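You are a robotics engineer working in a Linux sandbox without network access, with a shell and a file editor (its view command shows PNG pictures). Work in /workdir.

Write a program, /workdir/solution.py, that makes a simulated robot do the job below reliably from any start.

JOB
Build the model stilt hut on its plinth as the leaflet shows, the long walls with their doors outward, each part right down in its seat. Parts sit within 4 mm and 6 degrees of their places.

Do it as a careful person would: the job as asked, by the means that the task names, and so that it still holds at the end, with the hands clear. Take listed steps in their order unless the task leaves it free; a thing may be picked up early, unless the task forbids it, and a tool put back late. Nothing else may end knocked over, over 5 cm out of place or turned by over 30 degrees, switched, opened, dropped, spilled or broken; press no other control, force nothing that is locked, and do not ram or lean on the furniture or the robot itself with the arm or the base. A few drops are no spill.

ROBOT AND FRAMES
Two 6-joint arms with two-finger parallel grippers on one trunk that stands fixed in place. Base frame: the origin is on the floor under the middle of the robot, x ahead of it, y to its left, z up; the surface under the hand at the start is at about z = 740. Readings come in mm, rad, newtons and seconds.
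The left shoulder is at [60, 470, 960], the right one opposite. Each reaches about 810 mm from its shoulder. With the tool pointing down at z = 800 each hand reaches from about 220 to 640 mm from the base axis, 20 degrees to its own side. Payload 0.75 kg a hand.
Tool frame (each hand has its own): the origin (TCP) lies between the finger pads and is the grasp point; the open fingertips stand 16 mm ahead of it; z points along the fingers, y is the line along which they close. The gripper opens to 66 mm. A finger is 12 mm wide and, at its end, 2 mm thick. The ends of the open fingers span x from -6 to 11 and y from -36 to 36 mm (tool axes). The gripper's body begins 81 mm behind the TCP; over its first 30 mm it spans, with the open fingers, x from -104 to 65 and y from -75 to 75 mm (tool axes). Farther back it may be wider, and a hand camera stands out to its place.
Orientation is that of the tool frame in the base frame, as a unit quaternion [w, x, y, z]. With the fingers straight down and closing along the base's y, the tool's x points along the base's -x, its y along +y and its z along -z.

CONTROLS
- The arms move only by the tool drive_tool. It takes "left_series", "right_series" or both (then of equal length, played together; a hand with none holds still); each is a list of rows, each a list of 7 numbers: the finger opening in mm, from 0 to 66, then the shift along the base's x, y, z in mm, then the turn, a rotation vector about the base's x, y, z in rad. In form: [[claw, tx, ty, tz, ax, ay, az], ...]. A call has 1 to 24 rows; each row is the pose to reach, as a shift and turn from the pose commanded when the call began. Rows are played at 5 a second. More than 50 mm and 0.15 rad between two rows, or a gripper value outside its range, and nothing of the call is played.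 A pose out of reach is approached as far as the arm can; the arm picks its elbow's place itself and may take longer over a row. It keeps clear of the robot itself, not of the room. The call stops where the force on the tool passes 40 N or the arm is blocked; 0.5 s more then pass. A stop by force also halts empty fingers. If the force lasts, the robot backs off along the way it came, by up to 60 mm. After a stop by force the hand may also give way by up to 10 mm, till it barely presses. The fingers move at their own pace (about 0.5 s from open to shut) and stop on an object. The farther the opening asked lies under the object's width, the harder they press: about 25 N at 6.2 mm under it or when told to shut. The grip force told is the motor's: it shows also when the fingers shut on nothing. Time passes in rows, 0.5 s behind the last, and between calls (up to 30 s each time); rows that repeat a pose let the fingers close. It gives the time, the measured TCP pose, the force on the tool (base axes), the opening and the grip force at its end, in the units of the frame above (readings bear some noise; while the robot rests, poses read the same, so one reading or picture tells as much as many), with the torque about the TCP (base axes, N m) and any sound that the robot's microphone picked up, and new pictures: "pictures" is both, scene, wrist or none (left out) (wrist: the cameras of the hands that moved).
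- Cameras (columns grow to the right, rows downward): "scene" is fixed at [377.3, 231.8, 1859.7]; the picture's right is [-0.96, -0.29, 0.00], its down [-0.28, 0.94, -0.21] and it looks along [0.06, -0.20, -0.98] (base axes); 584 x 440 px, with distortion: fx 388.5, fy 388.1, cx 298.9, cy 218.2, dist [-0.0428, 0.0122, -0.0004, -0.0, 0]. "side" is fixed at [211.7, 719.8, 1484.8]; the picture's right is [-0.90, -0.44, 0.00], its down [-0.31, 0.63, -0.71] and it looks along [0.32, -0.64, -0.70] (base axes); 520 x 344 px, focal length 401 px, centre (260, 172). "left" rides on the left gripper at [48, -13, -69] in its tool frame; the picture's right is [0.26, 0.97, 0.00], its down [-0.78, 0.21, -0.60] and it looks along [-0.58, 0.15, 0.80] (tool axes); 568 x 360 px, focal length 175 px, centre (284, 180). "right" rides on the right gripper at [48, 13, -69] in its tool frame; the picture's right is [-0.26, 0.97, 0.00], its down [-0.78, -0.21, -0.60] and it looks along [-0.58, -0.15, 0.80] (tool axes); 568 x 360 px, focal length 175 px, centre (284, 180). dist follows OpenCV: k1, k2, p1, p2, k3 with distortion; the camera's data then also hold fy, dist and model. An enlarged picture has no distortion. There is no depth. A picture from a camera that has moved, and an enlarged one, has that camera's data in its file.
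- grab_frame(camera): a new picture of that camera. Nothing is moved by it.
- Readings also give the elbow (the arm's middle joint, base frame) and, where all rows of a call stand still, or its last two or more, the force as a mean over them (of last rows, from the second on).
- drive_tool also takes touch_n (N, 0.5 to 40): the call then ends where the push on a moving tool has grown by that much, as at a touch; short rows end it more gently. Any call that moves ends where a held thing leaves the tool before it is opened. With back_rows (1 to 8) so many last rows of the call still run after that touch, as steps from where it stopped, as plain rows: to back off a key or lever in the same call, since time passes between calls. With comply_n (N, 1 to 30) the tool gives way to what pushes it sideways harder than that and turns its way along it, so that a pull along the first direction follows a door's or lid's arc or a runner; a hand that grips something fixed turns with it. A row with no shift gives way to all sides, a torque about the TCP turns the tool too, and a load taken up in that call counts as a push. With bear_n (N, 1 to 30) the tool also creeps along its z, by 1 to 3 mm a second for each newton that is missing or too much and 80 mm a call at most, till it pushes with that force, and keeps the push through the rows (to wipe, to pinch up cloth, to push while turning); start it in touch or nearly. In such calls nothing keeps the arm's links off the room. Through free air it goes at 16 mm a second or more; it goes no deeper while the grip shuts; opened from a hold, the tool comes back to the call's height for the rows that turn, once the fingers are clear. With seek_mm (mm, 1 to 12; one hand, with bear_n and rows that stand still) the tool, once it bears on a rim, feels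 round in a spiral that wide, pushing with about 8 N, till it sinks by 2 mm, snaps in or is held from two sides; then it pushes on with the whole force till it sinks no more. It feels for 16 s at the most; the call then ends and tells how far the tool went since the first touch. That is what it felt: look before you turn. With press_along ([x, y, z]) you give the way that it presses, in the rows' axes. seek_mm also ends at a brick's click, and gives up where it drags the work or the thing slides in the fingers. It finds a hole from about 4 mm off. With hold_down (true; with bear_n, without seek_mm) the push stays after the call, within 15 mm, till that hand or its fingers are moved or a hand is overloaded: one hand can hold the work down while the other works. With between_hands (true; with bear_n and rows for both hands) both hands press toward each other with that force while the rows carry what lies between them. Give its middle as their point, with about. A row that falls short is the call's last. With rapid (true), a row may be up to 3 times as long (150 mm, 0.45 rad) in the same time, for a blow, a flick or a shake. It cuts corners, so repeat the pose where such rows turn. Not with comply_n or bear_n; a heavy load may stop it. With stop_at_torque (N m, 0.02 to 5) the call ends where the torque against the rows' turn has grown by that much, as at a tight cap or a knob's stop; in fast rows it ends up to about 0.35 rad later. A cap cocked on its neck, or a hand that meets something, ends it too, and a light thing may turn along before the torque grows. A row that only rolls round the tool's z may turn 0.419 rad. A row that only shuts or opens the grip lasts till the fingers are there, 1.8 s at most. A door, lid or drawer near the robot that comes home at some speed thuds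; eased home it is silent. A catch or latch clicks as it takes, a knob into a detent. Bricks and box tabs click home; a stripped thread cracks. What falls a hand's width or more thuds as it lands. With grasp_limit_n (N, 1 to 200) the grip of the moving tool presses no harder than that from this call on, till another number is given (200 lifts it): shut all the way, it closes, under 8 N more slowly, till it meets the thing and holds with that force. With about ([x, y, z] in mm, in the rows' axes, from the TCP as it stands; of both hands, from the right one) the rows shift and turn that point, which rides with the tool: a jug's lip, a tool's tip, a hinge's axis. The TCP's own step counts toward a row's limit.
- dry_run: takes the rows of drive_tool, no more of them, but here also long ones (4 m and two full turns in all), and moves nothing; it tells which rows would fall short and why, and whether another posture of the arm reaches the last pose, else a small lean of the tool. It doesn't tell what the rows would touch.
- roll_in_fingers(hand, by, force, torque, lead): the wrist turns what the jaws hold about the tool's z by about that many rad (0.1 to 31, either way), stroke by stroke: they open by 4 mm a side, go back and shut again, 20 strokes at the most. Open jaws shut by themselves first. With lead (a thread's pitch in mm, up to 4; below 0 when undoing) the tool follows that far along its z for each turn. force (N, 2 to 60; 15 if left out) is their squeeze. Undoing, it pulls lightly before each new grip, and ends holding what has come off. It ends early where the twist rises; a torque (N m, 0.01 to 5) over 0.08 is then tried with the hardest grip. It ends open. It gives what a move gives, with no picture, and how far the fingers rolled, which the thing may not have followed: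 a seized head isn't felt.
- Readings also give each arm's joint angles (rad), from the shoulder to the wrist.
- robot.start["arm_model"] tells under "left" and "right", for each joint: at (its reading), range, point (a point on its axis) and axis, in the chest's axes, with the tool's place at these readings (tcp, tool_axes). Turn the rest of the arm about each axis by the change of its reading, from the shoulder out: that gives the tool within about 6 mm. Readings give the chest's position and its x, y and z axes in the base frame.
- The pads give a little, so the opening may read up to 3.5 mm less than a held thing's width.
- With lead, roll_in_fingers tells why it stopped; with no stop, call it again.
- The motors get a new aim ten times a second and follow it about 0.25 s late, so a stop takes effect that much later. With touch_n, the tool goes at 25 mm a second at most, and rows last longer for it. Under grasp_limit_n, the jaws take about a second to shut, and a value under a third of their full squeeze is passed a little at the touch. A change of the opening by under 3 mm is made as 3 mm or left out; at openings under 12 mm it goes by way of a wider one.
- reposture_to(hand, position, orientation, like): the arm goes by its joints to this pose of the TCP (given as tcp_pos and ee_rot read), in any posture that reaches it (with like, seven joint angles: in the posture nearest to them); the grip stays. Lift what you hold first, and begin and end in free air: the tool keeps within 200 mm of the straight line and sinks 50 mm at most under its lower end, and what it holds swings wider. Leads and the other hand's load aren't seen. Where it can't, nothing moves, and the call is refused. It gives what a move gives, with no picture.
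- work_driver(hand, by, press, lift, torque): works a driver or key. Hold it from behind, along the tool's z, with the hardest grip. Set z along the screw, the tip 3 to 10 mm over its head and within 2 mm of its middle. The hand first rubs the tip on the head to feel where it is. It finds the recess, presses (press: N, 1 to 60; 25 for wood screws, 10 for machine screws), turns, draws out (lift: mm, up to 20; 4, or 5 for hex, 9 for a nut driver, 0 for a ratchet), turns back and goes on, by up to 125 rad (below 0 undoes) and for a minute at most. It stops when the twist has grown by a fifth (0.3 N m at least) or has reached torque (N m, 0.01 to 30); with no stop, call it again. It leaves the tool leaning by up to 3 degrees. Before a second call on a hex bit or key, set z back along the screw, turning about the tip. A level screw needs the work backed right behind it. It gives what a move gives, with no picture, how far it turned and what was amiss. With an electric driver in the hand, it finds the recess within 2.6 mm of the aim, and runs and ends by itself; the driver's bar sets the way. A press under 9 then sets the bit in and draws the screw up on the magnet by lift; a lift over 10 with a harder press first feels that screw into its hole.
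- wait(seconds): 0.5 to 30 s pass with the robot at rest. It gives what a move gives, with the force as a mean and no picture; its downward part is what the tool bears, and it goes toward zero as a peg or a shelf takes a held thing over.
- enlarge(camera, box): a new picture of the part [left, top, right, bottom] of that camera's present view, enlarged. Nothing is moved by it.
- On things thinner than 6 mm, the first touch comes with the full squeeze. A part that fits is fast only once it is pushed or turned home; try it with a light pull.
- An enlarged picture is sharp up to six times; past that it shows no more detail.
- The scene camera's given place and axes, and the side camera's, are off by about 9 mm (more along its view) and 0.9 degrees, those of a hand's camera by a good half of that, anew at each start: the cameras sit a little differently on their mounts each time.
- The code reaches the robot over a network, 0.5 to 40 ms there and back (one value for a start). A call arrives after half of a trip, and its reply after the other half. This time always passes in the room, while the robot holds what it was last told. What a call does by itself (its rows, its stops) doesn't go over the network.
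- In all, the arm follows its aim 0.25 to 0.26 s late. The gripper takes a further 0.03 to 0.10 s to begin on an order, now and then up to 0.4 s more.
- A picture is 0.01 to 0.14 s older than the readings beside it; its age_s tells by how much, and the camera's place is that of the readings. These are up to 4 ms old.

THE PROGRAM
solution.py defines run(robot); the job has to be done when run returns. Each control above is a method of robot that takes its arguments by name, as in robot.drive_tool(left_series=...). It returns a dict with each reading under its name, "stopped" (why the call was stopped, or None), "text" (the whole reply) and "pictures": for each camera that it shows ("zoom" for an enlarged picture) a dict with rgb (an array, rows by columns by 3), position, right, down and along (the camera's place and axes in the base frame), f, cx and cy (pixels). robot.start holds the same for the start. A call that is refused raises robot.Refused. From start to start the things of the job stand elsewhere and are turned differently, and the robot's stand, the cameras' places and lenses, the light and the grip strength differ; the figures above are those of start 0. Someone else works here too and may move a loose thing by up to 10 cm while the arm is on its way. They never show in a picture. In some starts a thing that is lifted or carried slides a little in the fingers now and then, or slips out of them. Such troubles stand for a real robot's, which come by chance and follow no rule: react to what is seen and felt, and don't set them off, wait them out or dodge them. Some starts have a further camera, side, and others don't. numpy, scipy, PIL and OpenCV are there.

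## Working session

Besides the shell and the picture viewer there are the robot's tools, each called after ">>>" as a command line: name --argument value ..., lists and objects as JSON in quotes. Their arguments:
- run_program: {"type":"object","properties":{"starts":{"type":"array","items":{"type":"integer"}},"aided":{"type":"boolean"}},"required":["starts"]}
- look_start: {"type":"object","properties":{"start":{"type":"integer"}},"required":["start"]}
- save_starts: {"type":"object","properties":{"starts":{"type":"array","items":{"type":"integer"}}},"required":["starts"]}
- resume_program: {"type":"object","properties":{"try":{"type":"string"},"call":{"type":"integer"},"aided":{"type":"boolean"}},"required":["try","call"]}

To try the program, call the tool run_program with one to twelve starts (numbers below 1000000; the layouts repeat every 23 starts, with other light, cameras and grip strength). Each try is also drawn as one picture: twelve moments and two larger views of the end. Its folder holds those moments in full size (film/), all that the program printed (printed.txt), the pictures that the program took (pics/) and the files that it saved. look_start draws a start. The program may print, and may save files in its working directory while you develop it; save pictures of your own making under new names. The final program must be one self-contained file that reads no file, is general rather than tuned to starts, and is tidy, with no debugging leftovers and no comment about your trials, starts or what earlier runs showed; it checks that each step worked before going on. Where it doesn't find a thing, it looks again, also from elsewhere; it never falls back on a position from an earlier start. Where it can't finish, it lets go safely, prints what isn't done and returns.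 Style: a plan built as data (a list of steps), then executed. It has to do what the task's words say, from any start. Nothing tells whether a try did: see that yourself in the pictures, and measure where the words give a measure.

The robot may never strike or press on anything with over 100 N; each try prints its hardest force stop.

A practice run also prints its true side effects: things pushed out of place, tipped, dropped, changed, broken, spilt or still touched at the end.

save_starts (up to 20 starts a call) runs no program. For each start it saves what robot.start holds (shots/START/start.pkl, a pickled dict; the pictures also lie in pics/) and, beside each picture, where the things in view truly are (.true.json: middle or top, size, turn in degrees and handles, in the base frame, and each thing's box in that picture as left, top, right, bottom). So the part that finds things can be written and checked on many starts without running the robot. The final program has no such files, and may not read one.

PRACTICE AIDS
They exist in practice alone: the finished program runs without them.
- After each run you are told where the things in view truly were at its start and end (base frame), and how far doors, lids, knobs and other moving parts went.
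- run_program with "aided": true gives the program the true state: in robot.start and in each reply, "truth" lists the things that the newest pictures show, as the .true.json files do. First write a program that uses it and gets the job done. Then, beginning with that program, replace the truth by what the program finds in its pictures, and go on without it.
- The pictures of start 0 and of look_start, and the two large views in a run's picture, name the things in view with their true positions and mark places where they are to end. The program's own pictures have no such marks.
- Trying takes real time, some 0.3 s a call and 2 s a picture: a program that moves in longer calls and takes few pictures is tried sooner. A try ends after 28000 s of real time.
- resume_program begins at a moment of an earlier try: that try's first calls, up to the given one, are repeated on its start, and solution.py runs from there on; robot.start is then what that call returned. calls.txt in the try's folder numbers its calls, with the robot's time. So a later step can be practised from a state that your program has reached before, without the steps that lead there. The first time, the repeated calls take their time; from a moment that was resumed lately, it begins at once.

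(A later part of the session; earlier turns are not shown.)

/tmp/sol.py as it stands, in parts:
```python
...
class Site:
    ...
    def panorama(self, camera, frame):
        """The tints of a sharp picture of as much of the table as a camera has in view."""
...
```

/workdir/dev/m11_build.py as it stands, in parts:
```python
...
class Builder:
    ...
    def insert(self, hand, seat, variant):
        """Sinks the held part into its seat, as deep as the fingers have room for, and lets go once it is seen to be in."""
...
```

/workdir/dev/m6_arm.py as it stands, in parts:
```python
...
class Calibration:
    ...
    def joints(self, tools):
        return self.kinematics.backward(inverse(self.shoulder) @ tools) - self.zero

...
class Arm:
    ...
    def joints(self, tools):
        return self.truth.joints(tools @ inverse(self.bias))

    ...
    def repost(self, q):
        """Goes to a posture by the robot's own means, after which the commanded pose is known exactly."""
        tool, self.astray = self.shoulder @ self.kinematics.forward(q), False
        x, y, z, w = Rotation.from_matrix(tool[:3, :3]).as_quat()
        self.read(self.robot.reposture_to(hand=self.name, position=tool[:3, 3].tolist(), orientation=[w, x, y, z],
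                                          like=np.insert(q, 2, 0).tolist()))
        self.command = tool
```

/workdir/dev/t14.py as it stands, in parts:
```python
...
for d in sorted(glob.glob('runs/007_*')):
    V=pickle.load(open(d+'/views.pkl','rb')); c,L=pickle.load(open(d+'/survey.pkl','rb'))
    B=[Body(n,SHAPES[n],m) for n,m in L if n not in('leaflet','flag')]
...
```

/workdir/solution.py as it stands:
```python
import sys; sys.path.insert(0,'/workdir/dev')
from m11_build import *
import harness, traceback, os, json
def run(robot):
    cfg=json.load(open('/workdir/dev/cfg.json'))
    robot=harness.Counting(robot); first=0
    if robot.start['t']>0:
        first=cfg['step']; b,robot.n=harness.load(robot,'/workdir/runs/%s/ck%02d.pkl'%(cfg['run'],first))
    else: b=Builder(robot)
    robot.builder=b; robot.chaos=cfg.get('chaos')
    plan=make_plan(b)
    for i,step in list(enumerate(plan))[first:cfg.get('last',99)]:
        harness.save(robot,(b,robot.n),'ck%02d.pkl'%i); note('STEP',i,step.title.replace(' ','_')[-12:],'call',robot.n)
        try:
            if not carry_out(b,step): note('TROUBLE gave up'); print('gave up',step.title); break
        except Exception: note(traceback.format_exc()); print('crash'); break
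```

View /workdir/v/a.jpg

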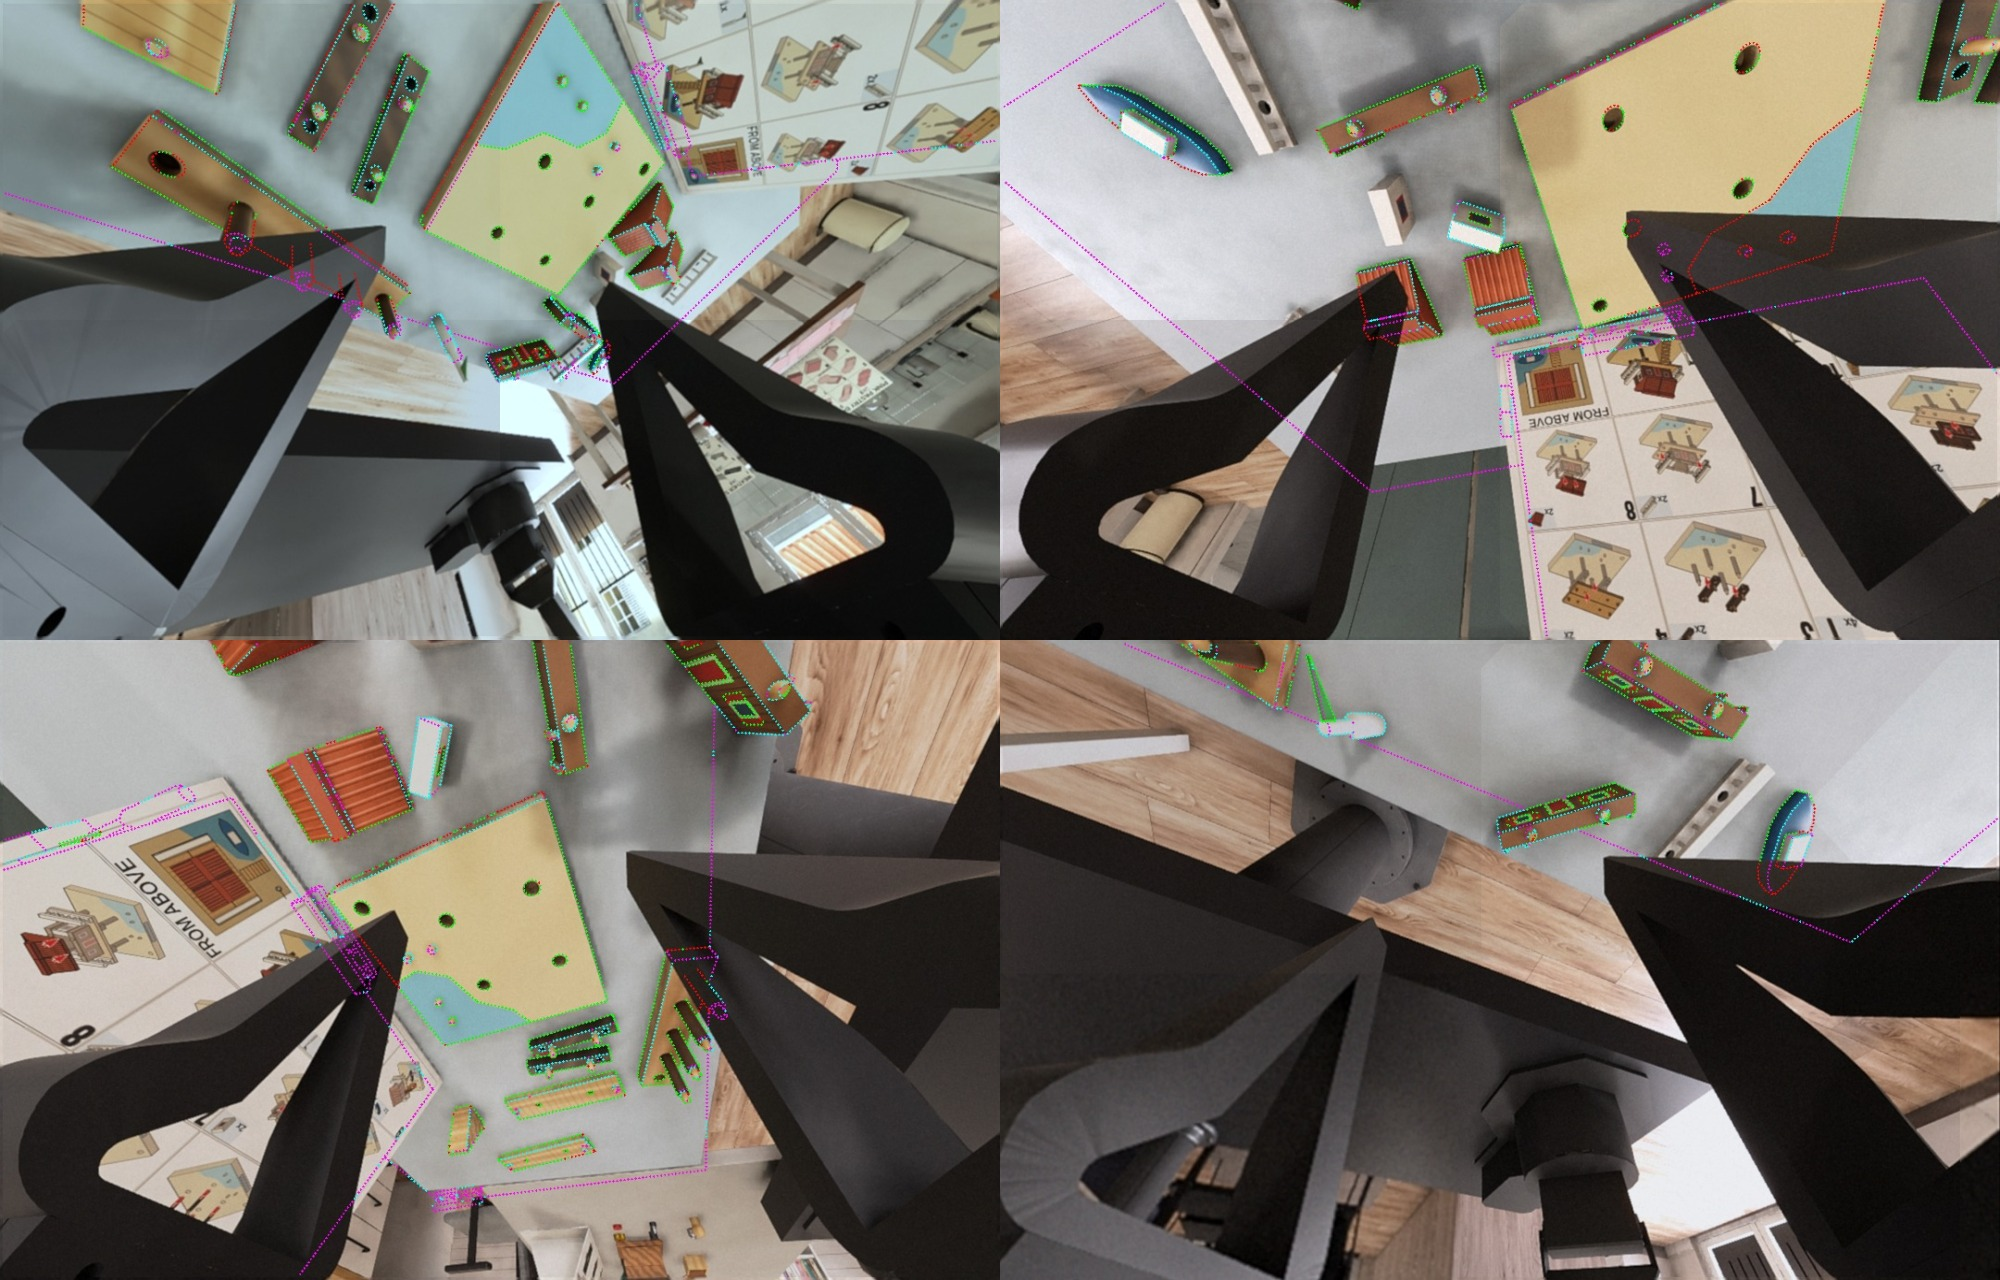

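```bash
cd /workdir; grep -l "pics" dev/*.py; cat dev/peek.py | head -50; ls runs | tr '\n' ' '; cat dev/t19.py 2>/dev/null | head -40; cat dev/m1_math.py; sed -n 60,120p dev/m2_solid.py
```

```text
dev/kin0.py
dev/t1.py
dev/t10.py
dev/t11.py
dev/t12.py
dev/t13.py
dev/t14.py
dev/t18.py
dev/t2.py
dev/t26.py
dev/t3.py
dev/t50.py
dev/t7.py
dev/t8.py
dev/t9.py
import numpy as np, cv2
def run(robot):
    def tell(cam='left'):
        r=robot.grab_frame(camera=cam)
        print([(t['name'][:9],*t['centre'],t['yaw'],t['tilt'],t['size']) for t in r.get('truth',[]) if t['name'][:7] in ('white r','deck bo') and abs(t['centre'][1])<200])
    print(robot.start['left_tcp_pos'],robot.start['left_ee_rot'],robot.start['left_grip_width']); tell()
    import json
    for l in open('/workdir/runs/039_start9/calls.jsonl'):
        n,k,a,r,st=json.loads(l)
        if 872<=n<=875:
            r=robot.drive_tool(**a); print(n,a['left_series'][-1][0],r['left_tcp_pos'],r['left_grip_width']); tell()
    robot.wait(seconds=1); tell()
003_start0 004_start0 005_start0 006_start0 007_start12 007_start14 007_start16 007_start19 007_start2 007_start8 008_start16 009_start3 009_start5 010_start3 011_start3 012_start0 012_start4 013_start7 014_start7 015_start7 016_start7 017_start23 017_start24 017_start25 017_start26 017_start27 017_start28 017_start29 017_start30 017_start31 017_start32 017_start33 017_start34 018_start35 018_start36 018_start37 018_start38 018_start39 018_start40 018_start41 018_start42 018_start43 018_start44 018_start45 019_start0 020_start0 021_start16 021_start7 022_start7 023_start7 024_start7 025_start7 026_start7 027_start7 028_start7 029_start16 029_start7 030_start7 031_start4 031_start7 032_start16 032_start4 033_start1 033_start2 034_start2 034_start9 035_start2 036_start2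 037_start2 038_start2 039_start9 040_start9 041_start9 042_start9 043_start9 044_start46 044_start47 045_start48 045_start69 046_start51 046_start52 046_start54 046_start65 import sys; sys.path.insert(0,'/workdir/dev')
from m7_site import *
from dbg import *
H=pickle.load(open('runs/014_start7/hull.pkl','rb'))
ims=[]
for p,cam,hand,w,*_ in H:
    sh=Shot(p,Frame(cam)); im=(255*(p['rgb']/255.)**0.6).astype(np.uint8).copy()
    P=lambda v:tuple(int(x) for x in sh.project(apply(hand,v)).round())
    for z in (0,-50,-100,-150,-200):
        cv2.line(im,P((0,0,z)),P((50,0,z)),(255,0,0),1); cv2.line(im,P((0,0,z)),P((0,50,z)),(0,255,0),1)
    cv2.line(im,P((0,0,0)),P((0,0,-200)),(0,0,255),1)
    ims.append(im)
sheet(ims[:12],'v/a.png',1760); print(len(ims),ims[0].shape)
import collections
import functools
import itertools
import math

import cv2
import numpy as np
from scipy.spatial import ConvexHull
from scipy.spatial.transform import Rotation

# ---------------------------------------------------------------- poses

UP = np.array([0.0, 0.0, 1.0])
DEG = math.pi / 180


def rot(vector):
    return cv2.Rodrigues(np.asarray(vector, float))[0]


def rot_y(angle):
    c, s = math.cos(angle), math.sin(angle)
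    return np.array([[c, 0, s], [0, 1.0, 0], [-s, 0, c]])


def rot_z(angle):
    c, s = math.cos(angle), math.sin(angle)
    return np.array([[c, -s, 0], [s, c, 0], [0, 0, 1.0]])


def rot_vector(matrix):
    return Rotation.from_matrix(matrix).as_rotvec()


def pose(position=(0, 0, 0), rotation=np.eye(3)):
    m = np.eye(4)
    m[:3, :3], m[:3, 3] = rotation, position
    return m


def upright(x, y, z, yaw=0.0):
    return pose((x, y, z), rot_z(yaw))


def inverse(m):
    return pose(-m[:3, :3].T @ m[:3, 3], m[:3, :3].T)


def apply(m, points):
    return np.asarray(points, float) @ m[:3, :3].T + m[:3, 3]


def placed(poses, points):
    """Points in each of many poses."""
    return points @ poses[..., :3, :3].swapaxes(-1, -2) + poses[..., None, :3, 3]


def shifted(m, shift):
    return pose(m[:3, 3] + shift, m[:3, :3])


def nudge(twist):
    return pose(twist[:3], rot(twist[3:]))


def twist_between(a, b):
    """The twist, in a's own axes, that takes pose a to pose b."""
    d = inverse(a) @ b
    return np.r_[d[:3, 3], rot_vector(d[:3, :3])]


def gap_between(a, b):
    """The shift and turn, in base axes, that take pose a to pose b."""
    return np.r_[b[:3, 3] - a[:3, 3], rot_vector(b[:3, :3] @ a[:3, :3].T)]


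def blend(a, b, share):
    gap = gap_between(a, b) * share
    return pose(a[:3, 3] + gap[:3], rot(gap[3:]) @ a[:3, :3])


def yaw_of(m):
    return math.atan2(m[1, 0] - m[0, 1], m[0, 0] + m[1, 1])


def lean_of(m):
    return math.acos(min(1.0, max(-1.0, m[2, 2])))


def wrap(angle):
    return (angle + math.pi) % (2 * math.pi) - math.pi


def norm(v):
    return float(np.linalg.norm(v))


def unit(v):
    return v / (np.linalg.norm(v, axis=-1, keepdims=True) + 1e-12)


def spread(shift, turn, rise=None, lean=None):
    """Covariance of a pose: sideways mm, degrees about z, mm along z, degrees of lean."""
    rise = shift if rise is None else rise
    lean = turn if lean is None else lean
    return np.diag(np.square([shift, shift, rise, lean * DEG, lean * DEG, turn * DEG]))


def carried(covariance, m):
    """The covariance of a pose, given in the axes of a frame that lies at m in it."""
    adjoint = np.kron(np.eye(2), m[:3, :3])
    adjoint[:3, 3:] = np.cross(m[:3, 3], m[:3, :3].T).T
    return adjoint @ covariance @ adjoint.T


class Frame:
    """A pose that rides on another."""

    def __init__(self, local, parent=None):
        self.local, self.parent = local, parent

    @property
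    def world(self):
        return self.local if self.parent is None else self.parent.world @ self.local

    def rides_on(self, other):
        return self is other or (self.parent is not None and self.parent.rides_on(other))

    def attach(self, parent):
        world = self.world
        self.parent = parent
        self.local = world if parent is None else inverse(parent.world) @ world
    outline = rectangle(x0, x1, y0, y1)
    return Solid([ring(outline, z0), ring(outline, z1)], material, **kind)


def turned(x, y, profile, material):
    return Solid([ring(circle(x, y, d), z) for z, d in profile], material, round_=True)


def patch(outline, z, material):
    return Solid([ring(outline, z - 0.02), ring(outline, z + 0.03)], material, paint=True)


def panel(axis, at, a0, a1, z0, z1, material, layer=1):
    """A painted rectangle on the upright face that lies at this x (axis 0) or y (axis 1)."""
    rings = [[(d, a, z) if axis == 0 else (a, d, z) for a, z in rectangle(a0, a1, z0, z1)]
             for d in (at, at + math.copysign(0.03 * layer, at))]
    return Solid(rings, material, paint=True)


class Shape:
    """Solids together, with their edges cut into short pieces."""

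    def __init__(self, solids):
        self.solids = solids
        corners = np.vstack([s.corners for s in solids])
        self.low, self.high = corners.min(0), corners.max(0)
        self.middle = (self.low + self.high) / 2
        self.radius = norm(self.high - self.low) / 2
        self.corners, self.core = corners, solids[0].middle
        massive = [s for s in solids if not s.paint]
        self.centre = np.average([s.middle for s in massive], 0, [ConvexHull(s.corners).volume for s in massive])
        self.hull = ConvexHull(np.vstack([s.corners for s in massive])).equations
        edges = [(i, *e) for i, s in enumerate(solids) for e in s.edges]
        self.drawn = bool(edges)
        if edges:
            owner, self.first, self.last, left, right, soft = (np.array(c) for c in zip(*edges))
            cuts = np.ceil(np.linalg.norm(self.last - self.first, axis=1) / 8 + 1e-6).astype(int)
            self.edge = np.repeat(np.arange(len(edges)), cuts)
            self.share = np.concatenate([np.arange(c) / c for c in cuts])
            self.step = ((self.last - self.first) / cuts[:, None])[self.edge]
            self.start = self.first[self.edge] + self.share[:, None] * (self.last - self.first)[self.edge]
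            self.owner, self.left, self.right, self.soft = (a[self.edge] for a in (owner, left, right, soft))


class Body(Frame):
    def __init__(self, name, shape, local, parent=None):
        super().__init__(local, parent)
        self.name, self.shape, self.home, self.sure = name, shape, local, True

    @property
    def corners(self):
        return apply(self.world, self.shape.corners)

    @property
    def middle(self):
        return apply(self.world, self.shape.middle)
```

```bash
cd /workdir; cat > dev/collect.py <<'E'
import sys; sys.path.insert(0,'/workdir/dev')
from m11_build import *
import pickle
class Rec:
    def __init__(s,r): s._r=r; s.start=r.start; s.Refused=r.Refused; s.log=[]
    def __getattr__(s,k):
        f=getattr(s._r,k)
        def g(**a):
            r=f(**a); s.log.append((k,a,r)); return r
        return g
def run(robot):
    robot=Rec(robot); b=Builder(robot)
    for hand in b.hands: hand.repost(hand.joints(hand.parking))
    b.site.panorama("scene", b.site.scene)
    pickle.dump((robot.start,robot.log),open('survey.pkl','wb'))
E
cp dev/collect.py solution.py
```

```text
(no output)
```

>>> run_program --starts '[65,1000,1001,1002,1003,1004,1005,1006,1007,1008,1009,1010]' --aided true

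```text
start 65: the program ran to its end; ended at 4 s after 14 calls; force stops 0; side effects: none; picture: runs/047_start65/film.png
truly, at the start (base frame, mm): hut plinth middle [546.0, -133.0, 755.0], turned 97.0 degrees; dark stilt middle [365.0, 88.0, 782.0], turned -100.0 degrees; dark stilt middle [357.0, 43.0, 782.0], turned -100.0 degrees; dark stilt middle [349.0, -2.0, 782.0], turned -100.0 degrees; dark stilt middle [342.0, -48.0, 782.0], turned -100.0 degrees; dark beam middle [477.0, 31.0, 754.0], turned 100.0 degrees; deck board middle [510.0, 170.0, 747.0], turned 10.0 degrees; long wall middle [340.0, -301.0, 768.0], turned 129.0 degrees; white end wall middle [529.0, -302.0, 764.0], turned -34.0 degrees; roof half middle [610.0, -300.0, 762.0], turned -90.0 degrees; white railing middle [382.0, -424.0, 756.0], turned -97.0 degrees; dark beam middle [490.0, 79.0, 754.0], turned -88.0 degrees; deck board middle [575.0, 352.0, 747.0], turned 15.0 degrees; long wall middle [441.0, -324.0, 768.0], turned -88.0 degrees; white end wall middle [498.0, -362.0, 764.0], turned -99.0 degrees; roof half middle [596.0, -408.0, 762.0], turned 89.0 degrees
truly, at the end (base frame, mm): hut plinth middle [546.0, -133.0, 755.0], turned 97.0 degrees; dark stilt middle [365.0, 88.0, 782.0], turned -100.0 degrees; dark stilt middle [357.0, 43.0, 782.0], turned -100.0 degrees; dark stilt middle [349.0, -2.0, 782.0], turned -100.0 degrees; dark stilt middle [342.0, -48.0, 782.0], turned -100.0 degrees; dark beam middle [477.0, 31.0, 754.0], turned 100.0 degrees; deck board middle [510.0, 170.0, 747.0], turned 10.0 degrees; long wall middle [340.0, -301.0, 768.0], turned 129.0 degrees; white end wall middle [529.0, -302.0, 764.0], turned -34.0 degrees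; roof half middle [610.0, -300.0, 762.0], turned -90.0 degrees; white railing middle [382.0, -424.0, 756.0], turned -97.0 degrees; dark beam middle [490.0, 79.0, 754.0], turned -88.0 degrees; deck board middle [575.0, 352.0, 747.0], turned 15.0 degrees; long wall middle [441.0, -324.0, 768.0], turned -88.0 degrees; white end wall middle [498.0, -362.0, 764.0], turned -99.0 degrees; roof half middle [596.0, -408.0, 762.0], turned 89.0 degrees

start 1000: the program ran to its end; ended at 4 s after 13 calls; force stops 0; side effects: none; picture: runs/047_start1000/film.png
truly, at the start (base frame, mm): hut plinth middle [507.0, -75.0, 755.0], turned -90.0 degrees; dark stilt middle [415.0, 221.0, 782.0], turned -90.0 degrees; dark stilt middle [415.0, 175.0, 782.0], turned -90.0 degrees; dark stilt middle [415.0, 129.0, 782.0], turned -90.0 degrees; dark stilt middle [415.0, 83.0, 782.0], turned -90.0 degrees; dark beam middle [509.0, 114.0, 754.0], turned 60.0 degrees; deck board middle [582.0, 266.0, 747.0], turned -23.0 degrees; long wall middle [429.0, -308.0, 768.0], turned 86.0 degrees; white end wall middle [531.0, -239.0, 764.0], turned -95.0 degrees; roof half middle [745.0, -432.0, 762.0], turned -34.0 degrees; white railing middle [592.0, -551.0, 756.0], turned 105.0 degrees; dark beam middle [746.0, 289.0, 754.0], turned 37.0 degrees; deck board middle [495.0, 413.0, 747.0], turned 23.0 degrees; long wall middle [485.0, -323.0, 768.0], turned -102.0 degrees; white end wall middle [723.0, -337.0, 764.0], turned -19.0 degrees; roof half middle [623.0, -427.0, 762.0], turned 10.0 degrees
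truly, at the end (base frame, mm): hut plinth middle [507.0, -75.0, 755.0], turned -90.0 degrees; dark stilt middle [415.0, 221.0, 782.0], turned -90.0 degrees; dark stilt middle [415.0, 175.0, 782.0], turned -90.0 degrees; dark stilt middle [415.0, 129.0, 782.0], turned -90.0 degrees; dark stilt middle [415.0, 83.0, 782.0], turned -90.0 degrees; dark beam middle [509.0, 114.0, 754.0], turned 60.0 degrees; deck board middle [582.0, 266.0, 747.0], turned -23.0 degrees; long wall middle [429.0, -308.0, 768.0], turned 86.0 degrees; white end wall middle [531.0, -239.0, 764.0], turned -95.0 degrees; roof half middle [745.0, -432.0, 762.0], turned -34.0 degrees; white railing middle [592.0, -551.0, 756.0], turned 105.0 degrees; dark beam middle [746.0, 289.0, 754.0], turned 37.0 degrees; deck board middle [495.0, 413.0, 747.0], turned 23.0 degrees; long wall middle [485.0, -323.0, 768.0], turned -102.0 degrees; white end wall middle [723.0, -337.0, 764.0], turned -19.0 degrees; roof half middle [623.0, -427.0, 762.0], turned 10.0 degrees

start 1001: the program ran to its end; ended at 3 s after 12 calls; force stops 0; side effects: none; picture: runs/047_start1001/film.png
truly, at the start (base frame, mm): hut plinth middle [540.0, -84.0, 755.0], turned 1.0 degrees; dark stilt middle [368.0, 144.0, 782.0], turned -87.0 degrees; dark stilt middle [371.0, 98.0, 782.0], turned -87.0 degrees; dark stilt middle [373.0, 52.0, 782.0], turned -87.0 degrees; dark stilt middle [376.0, 6.0, 782.0], turned -87.0 degrees; dark beam middle [580.0, 89.0, 754.0], turned -85.0 degrees; deck board middle [627.0, 348.0, 747.0], turned 51.0 degrees; long wall middle [340.0, -229.0, 768.0], turned 105.0 degrees; white end wall middle [472.0, -254.0, 764.0], turned 24.0 degrees; roof half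 middle [590.0, -245.0, 762.0], turned -90.0 degrees; white railing middle [446.0, -429.0, 756.0], turned 78.0 degrees; dark beam middle [486.0, 232.0, 754.0], turned 142.0 degrees; deck board middle [383.0, 404.0, 747.0], turned -144.0 degrees; long wall middle [393.0, -228.0, 768.0], turned -84.0 degrees; white end wall middle [552.0, -345.0, 764.0], turned -161.0 degrees; roof half middle [574.0, -454.0, 762.0], turned -7.0 degrees
truly, at the end (base frame, mm): hut plinth middle [540.0, -84.0, 755.0], turned 1.0 degrees; dark stilt middle [368.0, 144.0, 782.0], turned -87.0 degrees; dark stilt middle [371.0, 98.0, 782.0], turned -87.0 degrees; dark stilt middle [373.0, 52.0, 782.0], turned -87.0 degrees; dark stilt middle [376.0, 6.0, 782.0], turned -87.0 degrees; dark beam middle [580.0, 89.0, 754.0], turned -85.0 degrees; deck board middle [627.0, 348.0, 747.0], turned 51.0 degrees; long wall middle [340.0, -229.0, 768.0], turned 105.0 degrees; white end wall middle [472.0, -254.0, 764.0], turned 24.0 degrees; roof half middle [590.0, -245.0, 762.0], turned -90.0 degrees; white railing middle [446.0, -429.0, 756.0], turned 78.0 degrees; dark beam middle [486.0, 232.0, 754.0], turned 142.0 degrees; deck board middle [383.0, 404.0, 747.0], turned -144.0 degrees; long wall middle [393.0, -228.0, 768.0], turned -84.0 degrees; white end wall middle [552.0, -345.0, 764.0], turned -161.0 degrees; roof half middle [574.0, -454.0, 762.0], turned -7.0 degrees

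start 1002: the program ran to its end; ended at 4 s after 14 calls; force stops 0; side effects: none; picture: runs/047_start1002/film.png
truly, at the start (base frame, mm): hut plinth middle [548.0, -25.0, 755.0], turned -91.0 degrees; dark stilt middle [385.0, 242.0, 782.0], turned -88.0 degrees; dark stilt middle [387.0, 196.0, 782.0], turned -88.0 degrees; dark stilt middle [389.0, 150.0, 782.0], turned -88.0 degrees; dark stilt middle [390.0, 104.0, 782.0], turned -88.0 degrees; dark beam middle [466.0, 344.0, 754.0], turned -7.0 degrees; deck board middle [529.0, 201.0, 747.0], turned -19.0 degrees; long wall middle [327.0, -198.0, 768.0], turned -127.0 degrees; white end wall middle [400.0, -69.0, 764.0], turned -111.0 degrees; roof half middle [600.0, -226.0, 762.0], turned -98.0 degrees; white railing middle [376.0, -437.0, 756.0], turned -95.0 degrees; dark beam middle [319.0, -11.0, 754.0], turned -173.0 degrees; deck board middle [596.0, 433.0, 747.0], turned -167.0 degrees; long wall middle [410.0, -230.0, 768.0], turned -81.0 degrees; white end wall middle [507.0, -317.0, 764.0], turned -144.0 degrees; roof half middle [632.0, -340.0, 762.0], turned 87.0 degrees
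truly, at the end (base frame, mm): hut plinth middle [548.0, -25.0, 755.0], turned -91.0 degrees; dark stilt middle [385.0, 242.0, 782.0], turned -88.0 degrees; dark stilt middle [387.0, 196.0, 782.0], turned -88.0 degrees; dark stilt middle [389.0, 150.0, 782.0], turned -88.0 degrees; dark stilt middle [390.0, 104.0, 782.0], turned -88.0 degrees; dark beam middle [466.0, 344.0, 754.0], turned -7.0 degrees; deck board middle [529.0, 201.0, 747.0], turned -19.0 degrees; long wall middle [327.0, -198.0, 768.0], turned -127.0 degrees; white end wall middle [400.0, -69.0, 764.0], turned -111.0 degrees; roof half middle [600.0, -226.0, 762.0], turned -98.0 degrees; white railing middle [376.0, -437.0, 756.0], turned -95.0 degrees; dark beam middle [319.0, -11.0, 754.0], turned -173.0 degrees; deck board middle [596.0, 433.0, 747.0], turned -167.0 degrees; long wall middle [410.0, -230.0, 768.0], turned -81.0 degrees; white end wall middle [507.0, -317.0, 764.0], turned -144.0 degrees; roof half middle [632.0, -340.0, 762.0], turned 87.0 degrees

start 1003: the program ran to its end; ended at 4 s after 12 calls; force stops 0; side effects: none; picture: runs/047_start1003/film.png
truly, at the start (base frame, mm): hut plinth middle [477.0, -70.0, 755.0], turned -90.0 degrees; dark stilt middle [323.0, 202.0, 782.0], turned -95.0 degrees; dark stilt middle [319.0, 156.0, 782.0], turned -95.0 degrees; dark stilt middle [315.0, 110.0, 782.0], turned -95.0 degrees; dark stilt middle [311.0, 64.0, 782.0], turned -95.0 degrees; dark beam middle [461.0, 115.0, 754.0], turned 83.0 degrees; deck board middle [668.0, 231.0, 747.0], turned -2.0 degrees; long wall middle [339.0, -317.0, 768.0], turned 90.0 degrees; white end wall middle [396.0, -207.0, 764.0], turned -98.0 degrees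; roof half middle [557.0, -243.0, 762.0], turned -89.0 degrees; white railing middle [675.0, -449.0, 756.0], turned 32.0 degrees; dark beam middle [300.0, -117.0, 754.0], turned -89.0 degrees; deck board middle [426.0, 374.0, 747.0], turned -130.0 degrees; long wall middle [291.0, -252.0, 768.0], turned -101.0 degrees; white end wall middle [404.0, -239.0, 764.0], turned -91.0 degrees; roof half middle [664.0, -327.0, 762.0], turned 90.0 degrees
truly, at the end (base frame, mm): hut plinth middle [477.0, -70.0, 755.0], turned -90.0 degrees; dark stilt middle [323.0, 202.0, 782.0], turned -95.0 degrees; dark stilt middle [319.0, 156.0, 782.0], turned -95.0 degrees; dark stilt middle [315.0, 110.0, 782.0], turned -95.0 degrees; dark stilt middle [311.0, 64.0, 782.0], turned -95.0 degrees; dark beam middle [461.0, 115.0, 754.0], turned 83.0 degrees; deck board middle [668.0, 231.0, 747.0], turned -2.0 degrees; long wall middle [339.0, -317.0, 768.0], turned 90.0 degrees; white end wall middle [396.0, -207.0, 764.0], turned -98.0 degrees; roof half middle [557.0, -243.0, 762.0], turned -89.0 degrees; white railing middle [675.0, -449.0, 756.0], turned 32.0 degrees; dark beam middle [300.0, -117.0, 754.0], turned -89.0 degrees; deck board middle [426.0, 374.0, 747.0], turned -130.0 degrees; long wall middle [291.0, -252.0, 768.0], turned -101.0 degrees; white end wall middle [404.0, -239.0, 764.0], turned -91.0 degrees; roof half middle [664.0, -327.0, 762.0], turned 90.0 degrees

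start 1004: the program ran to its end; ended at 4 s after 12 calls; force stops 0; side effects: none; picture: runs/047_start1004/film.png
truly, at the start (base frame, mm): hut plinth middle [485.0, -102.0, 755.0], turned -92.0 degrees; dark stilt middle [310.0, 170.0, 782.0], turned -96.0 degrees; dark stilt middle [305.0, 124.0, 782.0], turned -96.0 degrees; dark stilt middle [300.0, 78.0, 782.0], turned -96.0 degrees; dark stilt middle [295.0, 33.0, 782.0], turned -96.0 degrees; dark beam middle [450.0, 64.0, 754.0], turned -88.0 degrees; deck board middle [501.0, 150.0, 747.0], turned 6.0 degrees; long wall middle [327.0, -279.0, 768.0], turned 103.0 degrees; white end wall middle [473.0, -327.0, 764.0], turned 176.0 degrees; roof half middle [405.0, -617.0, 762.0], turned -28.0 degrees; white railing middle [463.0, -426.0, 756.0], turned -90.0 degrees; dark beam middle [280.0, -89.0, 754.0], turned 5.0 degrees; deck board middle [445.0, 301.0, 747.0], turned 141.0 degrees; long wall middle [413.0, -335.0, 768.0], turned -75.0 degrees; white end wall middle [422.0, -495.0, 764.0], turned 46.0 degrees; roof half middle [624.0, -428.0, 762.0], turned 96.0 degrees
truly, at the end (base frame, mm): hut plinth middle [485.0, -102.0, 755.0], turned -92.0 degrees; dark stilt middle [310.0, 170.0, 782.0], turned -96.0 degrees; dark stilt middle [305.0, 124.0, 782.0], turned -96.0 degrees; dark stilt middle [300.0, 78.0, 782.0], turned -96.0 degrees; dark stilt middle [295.0, 33.0, 782.0], turned -96.0 degrees; dark beam middle [450.0, 64.0, 754.0], turned -88.0 degrees; deck board middle [501.0, 150.0, 747.0], turned 6.0 degrees; long wall middle [327.0, -279.0, 768.0], turned 103.0 degrees; white end wall middle [473.0, -327.0, 764.0], turned 176.0 degrees; roof half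 middle [405.0, -617.0, 762.0], turned -28.0 degrees; white railing middle [463.0, -426.0, 756.0], turned -90.0 degrees; dark beam middle [280.0, -89.0, 754.0], turned 5.0 degrees; deck board middle [445.0, 301.0, 747.0], turned 141.0 degrees; long wall middle [413.0, -335.0, 768.0], turned -75.0 degrees; white end wall middle [422.0, -495.0, 764.0], turned 46.0 degrees; roof half middle [624.0, -428.0, 762.0], turned 96.0 degrees

start 1005: the program ran to its end; ended at 3 s after 11 calls; force stops 0; side effects: none; picture: runs/047_start1005/film.png
truly, at the start (base frame, mm): hut plinth middle [419.0, 25.0, 755.0], turned -167.0 degrees; dark stilt middle [315.0, 321.0, 782.0], turned -90.0 degrees; dark stilt middle [315.0, 275.0, 782.0], turned -90.0 degrees; dark stilt middle [315.0, 229.0, 782.0], turned -90.0 degrees; dark stilt middle [315.0, 183.0, 782.0], turned -90.0 degrees; dark beam middle [419.0, 223.0, 754.0], turned 90.0 degrees; deck board middle [461.0, 328.0, 747.0], turned -11.0 degrees; long wall middle [292.0, -187.0, 768.0], turned -82.0 degrees; white end wall middle [422.0, -146.0, 764.0], turned -78.0 degrees; roof half middle [551.0, -188.0, 762.0], turned 126.0 degrees; white railing middle [475.0, -428.0, 756.0], turned -179.0 degrees; dark beam middle [665.0, 325.0, 754.0], turned -166.0 degrees; deck board middle [481.0, 461.0, 747.0], turned -34.0 degrees; long wall middle [370.0, -179.0, 768.0], turned 95.0 degrees; white end wall middle [383.0, -303.0, 764.0], turned -124.0 degrees; roof half middle [557.0, -308.0, 762.0], turned 69.0 degrees
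truly, at the end (base frame, mm): hut plinth middle [419.0, 25.0, 755.0], turned -167.0 degrees; dark stilt middle [315.0, 321.0, 782.0], turned -90.0 degrees; dark stilt middle [315.0, 275.0, 782.0], turned -90.0 degrees; dark stilt middle [315.0, 229.0, 782.0], turned -90.0 degrees; dark stilt middle [315.0, 183.0, 782.0], turned -90.0 degrees; dark beam middle [419.0, 223.0, 754.0], turned 90.0 degrees; deck board middle [461.0, 328.0, 747.0], turned -11.0 degrees; long wall middle [292.0, -187.0, 768.0], turned -82.0 degrees; white end wall middle [422.0, -146.0, 764.0], turned -78.0 degrees; roof half middle [551.0, -188.0, 762.0], turned 126.0 degrees; white railing middle [475.0, -428.0, 756.0], turned -179.0 degrees; dark beam middle [665.0, 325.0, 754.0], turned -166.0 degrees; deck board middle [481.0, 461.0, 747.0], turned -34.0 degrees; long wall middle [370.0, -179.0, 768.0], turned 95.0 degrees; white end wall middle [383.0, -303.0, 764.0], turned -124.0 degrees; roof half middle [557.0, -308.0, 762.0], turned 69.0 degrees

start 1006: the program ran to its end; ended at 4 s after 12 calls; force stops 0; side effects: none; picture: runs/047_start1006/film.png
truly, at the start (base frame, mm): hut plinth middle [477.0, 76.0, 755.0], turned 175.0 degrees; dark stilt middle [321.0, 310.0, 782.0], turned -91.0 degrees; dark stilt middle [320.0, 264.0, 782.0], turned -91.0 degrees; dark stilt middle [319.0, 218.0, 782.0], turned -91.0 degrees; dark stilt middle [319.0, 172.0, 782.0], turned -91.0 degrees; dark beam middle [437.0, 333.0, 754.0], turned -89.0 degrees; deck board middle [508.0, 429.0, 747.0], turned -4.0 degrees; long wall middle [305.0, -127.0, 768.0], turned -76.0 degrees; white end wall middle [424.0, -95.0, 764.0], turned -41.0 degrees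; roof half middle [290.0, 7.0, 762.0], turned -75.0 degrees; white railing middle [451.0, -388.0, 756.0], turned -169.0 degrees; dark beam middle [269.0, 261.0, 754.0], turned 2.0 degrees; deck board middle [425.0, 559.0, 747.0], turned 40.0 degrees; long wall middle [363.0, -145.0, 768.0], turned 81.0 degrees; white end wall middle [519.0, -135.0, 764.0], turned 80.0 degrees; roof half middle [551.0, -246.0, 762.0], turned -10.0 degrees
truly, at the end (base frame, mm): hut plinth middle [477.0, 76.0, 755.0], turned 175.0 degrees; dark stilt middle [321.0, 310.0, 782.0], turned -91.0 degrees; dark stilt middle [320.0, 264.0, 782.0], turned -91.0 degrees; dark stilt middle [319.0, 218.0, 782.0], turned -91.0 degrees; dark stilt middle [319.0, 172.0, 782.0], turned -91.0 degrees; dark beam middle [437.0, 333.0, 754.0], turned -89.0 degrees; deck board middle [508.0, 429.0, 747.0], turned -4.0 degrees; long wall middle [305.0, -127.0, 768.0], turned -76.0 degrees; white end wall middle [424.0, -95.0, 764.0], turned -41.0 degrees; roof half middle [290.0, 7.0, 762.0], turned -75.0 degrees; white railing middle [451.0, -388.0, 756.0], turned -169.0 degrees; dark beam middle [269.0, 261.0, 754.0], turned 2.0 degrees; deck board middle [425.0, 559.0, 747.0], turned 40.0 degrees; long wall middle [363.0, -145.0, 768.0], turned 81.0 degrees; white end wall middle [519.0, -135.0, 764.0], turned 80.0 degrees; roof half middle [551.0, -246.0, 762.0], turned -10.0 degrees

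start 1007: the program ran to its end; ended at 4 s after 12 calls; force stops 0; side effects: none; picture: runs/047_start1007/film.png
truly, at the start (base frame, mm): hut plinth middle [458.0, 73.0, 755.0], turned -89.0 degrees; dark stilt middle [290.0, 380.0, 782.0], turned -93.0 degrees; dark stilt middle [287.0, 334.0, 782.0], turned -93.0 degrees; dark stilt middle [285.0, 288.0, 782.0], turned -93.0 degrees; dark stilt middle [282.0, 242.0, 782.0], turned -93.0 degrees; dark beam middle [410.0, 253.0, 754.0], turned -125.0 degrees; deck board middle [464.0, 372.0, 747.0], turned 1.0 degrees; long wall middle [318.0, -60.0, 768.0], turned -81.0 degrees; white end wall middle [431.0, -84.0, 764.0], turned 109.0 degrees; roof half middle [542.0, -124.0, 762.0], turned -90.0 degrees; white railing middle [474.0, -239.0, 756.0], turned -102.0 degrees; dark beam middle [299.0, 522.0, 754.0], turned -23.0 degrees; deck board middle [564.0, 494.0, 747.0], turned 167.0 degrees; long wall middle [369.0, -115.0, 768.0], turned -91.0 degrees; white end wall middle [448.0, -179.0, 764.0], turned 178.0 degrees; roof half middle [616.0, -228.0, 762.0], turned 129.0 degrees
truly, at the end (base frame, mm): hut plinth middle [458.0, 73.0, 755.0], turned -89.0 degrees; dark stilt middle [290.0, 380.0, 782.0], turned -93.0 degrees; dark stilt middle [287.0, 334.0, 782.0], turned -93.0 degrees; dark stilt middle [285.0, 288.0, 782.0], turned -93.0 degrees; dark stilt middle [282.0, 242.0, 782.0], turned -93.0 degrees; dark beam middle [410.0, 253.0, 754.0], turned -125.0 degrees; deck board middle [464.0, 372.0, 747.0], turned 1.0 degrees; long wall middle [318.0, -60.0, 768.0], turned -81.0 degrees; white end wall middle [431.0, -84.0, 764.0], turned 109.0 degrees; roof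 half middle [542.0, -124.0, 762.0], turned -90.0 degrees; white railing middle [474.0, -239.0, 756.0], turned -102.0 degrees; dark beam middle [299.0, 522.0, 754.0], turned -23.0 degrees; deck board middle [564.0, 494.0, 747.0], turned 167.0 degrees; long wall middle [369.0, -115.0, 768.0], turned -91.0 degrees; white end wall middle [448.0, -179.0, 764.0], turned 178.0 degrees; roof half middle [616.0, -228.0, 762.0], turned 129.0 degrees

start 1008: the program ran to its end; ended at 4 s after 14 calls; force stops 0; side effects: none; picture: runs/047_start1008/film.png
truly, at the start (base frame, mm): hut plinth middle [546.0, -133.0, 755.0], turned 97.0 degrees; dark stilt middle [365.0, 88.0, 782.0], turned -100.0 degrees; dark stilt middle [357.0, 43.0, 782.0], turned -100.0 degrees; dark stilt middle [349.0, -2.0, 782.0], turned -100.0 degrees; dark stilt middle [342.0, -48.0, 782.0], turned -100.0 degrees; dark beam middle [477.0, 31.0, 754.0], turned 100.0 degrees; deck board middle [510.0, 170.0, 747.0], turned 10.0 degrees; long wall middle [340.0, -301.0, 768.0], turned 129.0 degrees; white end wall middle [529.0, -302.0, 764.0], turned -34.0 degrees; roof half middle [610.0, -300.0, 762.0], turned -90.0 degrees; white railing middle [382.0, -424.0, 756.0], turned -97.0 degrees; dark beam middle [490.0, 79.0, 754.0], turned -88.0 degrees; deck board middle [575.0, 352.0, 747.0], turned 15.0 degrees; long wall middle [441.0, -324.0, 768.0], turned -88.0 degrees; white end wall middle [498.0, -362.0, 764.0], turned -99.0 degrees; roof half middle [596.0, -408.0, 762.0], turned 89.0 degrees
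truly, at the end (base frame, mm): hut plinth middle [546.0, -133.0, 755.0], turned 97.0 degrees; dark stilt middle [365.0, 88.0, 782.0], turned -100.0 degrees; dark stilt middle [357.0, 43.0, 782.0], turned -100.0 degrees; dark stilt middle [349.0, -2.0, 782.0], turned -100.0 degrees; dark stilt middle [342.0, -48.0, 782.0], turned -100.0 degrees; dark beam middle [477.0, 31.0, 754.0], turned 100.0 degrees; deck board middle [510.0, 170.0, 747.0], turned 10.0 degrees; long wall middle [340.0, -301.0, 768.0], turned 129.0 degrees; white end wall middle [529.0, -302.0, 764.0], turned -34.0 degrees; roof half middle [610.0, -300.0, 762.0], turned -90.0 degrees; white railing middle [382.0, -424.0, 756.0], turned -97.0 degrees; dark beam middle [490.0, 79.0, 754.0], turned -88.0 degrees; deck board middle [575.0, 352.0, 747.0], turned 15.0 degrees; long wall middle [441.0, -324.0, 768.0], turned -88.0 degrees; white end wall middle [498.0, -362.0, 764.0], turned -99.0 degrees; roof half middle [596.0, -408.0, 762.0], turned 89.0 degrees

start 1009: the program ran to its end; ended at 4 s after 14 calls; force stops 0; side effects: none; picture: runs/047_start1009/film.png
truly, at the start (base frame, mm): hut plinth middle [484.0, 24.0, 755.0], turned -89.0 degrees; dark stilt middle [292.0, 340.0, 782.0], turned -93.0 degrees; dark stilt middle [290.0, 294.0, 782.0], turned -93.0 degrees; dark stilt middle [288.0, 248.0, 782.0], turned -93.0 degrees; dark stilt middle [285.0, 202.0, 782.0], turned -93.0 degrees; dark beam middle [399.0, 329.0, 754.0], turned 131.0 degrees; deck board middle [633.0, 306.0, 747.0], turned 177.0 degrees; long wall middle [301.0, -237.0, 768.0], turned -81.0 degrees; white end wall middle [520.0, -171.0, 764.0], turned -89.0 degrees;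 roof half middle [547.0, -384.0, 762.0], turned 123.0 degrees; white railing middle [456.0, -278.0, 756.0], turned 123.0 degrees; dark beam middle [314.0, 39.0, 754.0], turned -9.0 degrees; deck board middle [490.0, 453.0, 747.0], turned -12.0 degrees; long wall middle [357.0, -184.0, 768.0], turned 78.0 degrees; white end wall middle [360.0, -271.0, 764.0], turned 109.0 degrees; roof half middle [416.0, -435.0, 762.0], turned -94.0 degrees
truly, at the end (base frame, mm): hut plinth middle [484.0, 24.0, 755.0], turned -89.0 degrees; dark stilt middle [292.0, 340.0, 782.0], turned -93.0 degrees; dark stilt middle [290.0, 294.0, 782.0], turned -93.0 degrees; dark stilt middle [288.0, 248.0, 782.0], turned -93.0 degrees; dark stilt middle [285.0, 202.0, 782.0], turned -93.0 degrees; dark beam middle [399.0, 329.0, 754.0], turned 131.0 degrees; deck board middle [633.0, 306.0, 747.0], turned 177.0 degrees; long wall middle [301.0, -237.0, 768.0], turned -81.0 degrees; white end wall middle [520.0, -171.0, 764.0], turned -89.0 degrees; roof half middle [547.0, -384.0, 762.0], turned 123.0 degrees; white railing middle [456.0, -278.0, 756.0], turned 123.0 degrees; dark beam middle [314.0, 39.0, 754.0], turned -9.0 degrees; deck board middle [490.0, 453.0, 747.0], turned -12.0 degrees; long wall middle [357.0, -184.0, 768.0], turned 78.0 degrees; white end wall middle [360.0, -271.0, 764.0], turned 109.0 degrees; roof half middle [416.0, -435.0, 762.0], turned -94.0 degrees

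start 1010: the program ran to its end; ended at 3 s after 11 calls; force stops 0; side effects: none; picture: runs/047_start1010/film.png
truly, at the start (base frame, mm): hut plinth middle [577.0, 30.0, 755.0], turned -90.0 degrees; dark stilt middle [457.0, 326.0, 782.0], turned -90.0 degrees; dark stilt middle [457.0, 280.0, 782.0], turned -90.0 degrees; dark stilt middle [457.0, 234.0, 782.0], turned -90.0 degrees; dark stilt middle [457.0, 188.0, 782.0], turned -90.0 degrees; dark beam middle [376.0, 65.0, 754.0], turned -17.0 degrees; deck board middle [734.0, 392.0, 747.0], turned 138.0 degrees; long wall middle [408.0, -228.0, 768.0], turned -76.0 degrees; white end wall middle [639.0, -171.0, 764.0], turned 33.0 degrees; roof half middle [587.0, -403.0, 762.0], turned -62.0 degrees; white railing middle [354.0, -118.0, 756.0], turned 9.0 degrees; dark beam middle [569.0, 318.0, 754.0], turned 69.0 degrees; deck board middle [504.0, 468.0, 747.0], turned 25.0 degrees; long wall middle [498.0, -160.0, 768.0], turned -91.0 degrees; white end wall middle [573.0, -246.0, 764.0], turned -120.0 degrees; roof half middle [690.0, -241.0, 762.0], turned -90.0 degrees
truly, at the end (base frame, mm): hut plinth middle [577.0, 30.0, 755.0], turned -90.0 degrees; dark stilt middle [457.0, 326.0, 782.0], turned -90.0 degrees; dark stilt middle [457.0, 280.0, 782.0], turned -90.0 degrees; dark stilt middle [457.0, 234.0, 782.0], turned -90.0 degrees; dark stilt middle [457.0, 188.0, 782.0], turned -90.0 degrees; dark beam middle [376.0, 65.0, 754.0], turned -17.0 degrees; deck board middle [734.0, 392.0, 747.0], turned 138.0 degrees; long wall middle [408.0, -228.0, 768.0], turned -76.0 degrees; white end wall middle [639.0, -171.0, 764.0], turned 33.0 degrees; roof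 half middle [587.0, -403.0, 762.0], turned -62.0 degrees; white railing middle [354.0, -118.0, 756.0], turned 9.0 degrees; dark beam middle [569.0, 318.0, 754.0], turned 69.0 degrees; deck board middle [504.0, 468.0, 747.0], turned 25.0 degrees; long wall middle [498.0, -160.0, 768.0], turned -91.0 degrees; white end wall middle [573.0, -246.0, 764.0], turned -120.0 degrees; roof half middle [690.0, -241.0, 762.0], turned -90.0 degrees
```

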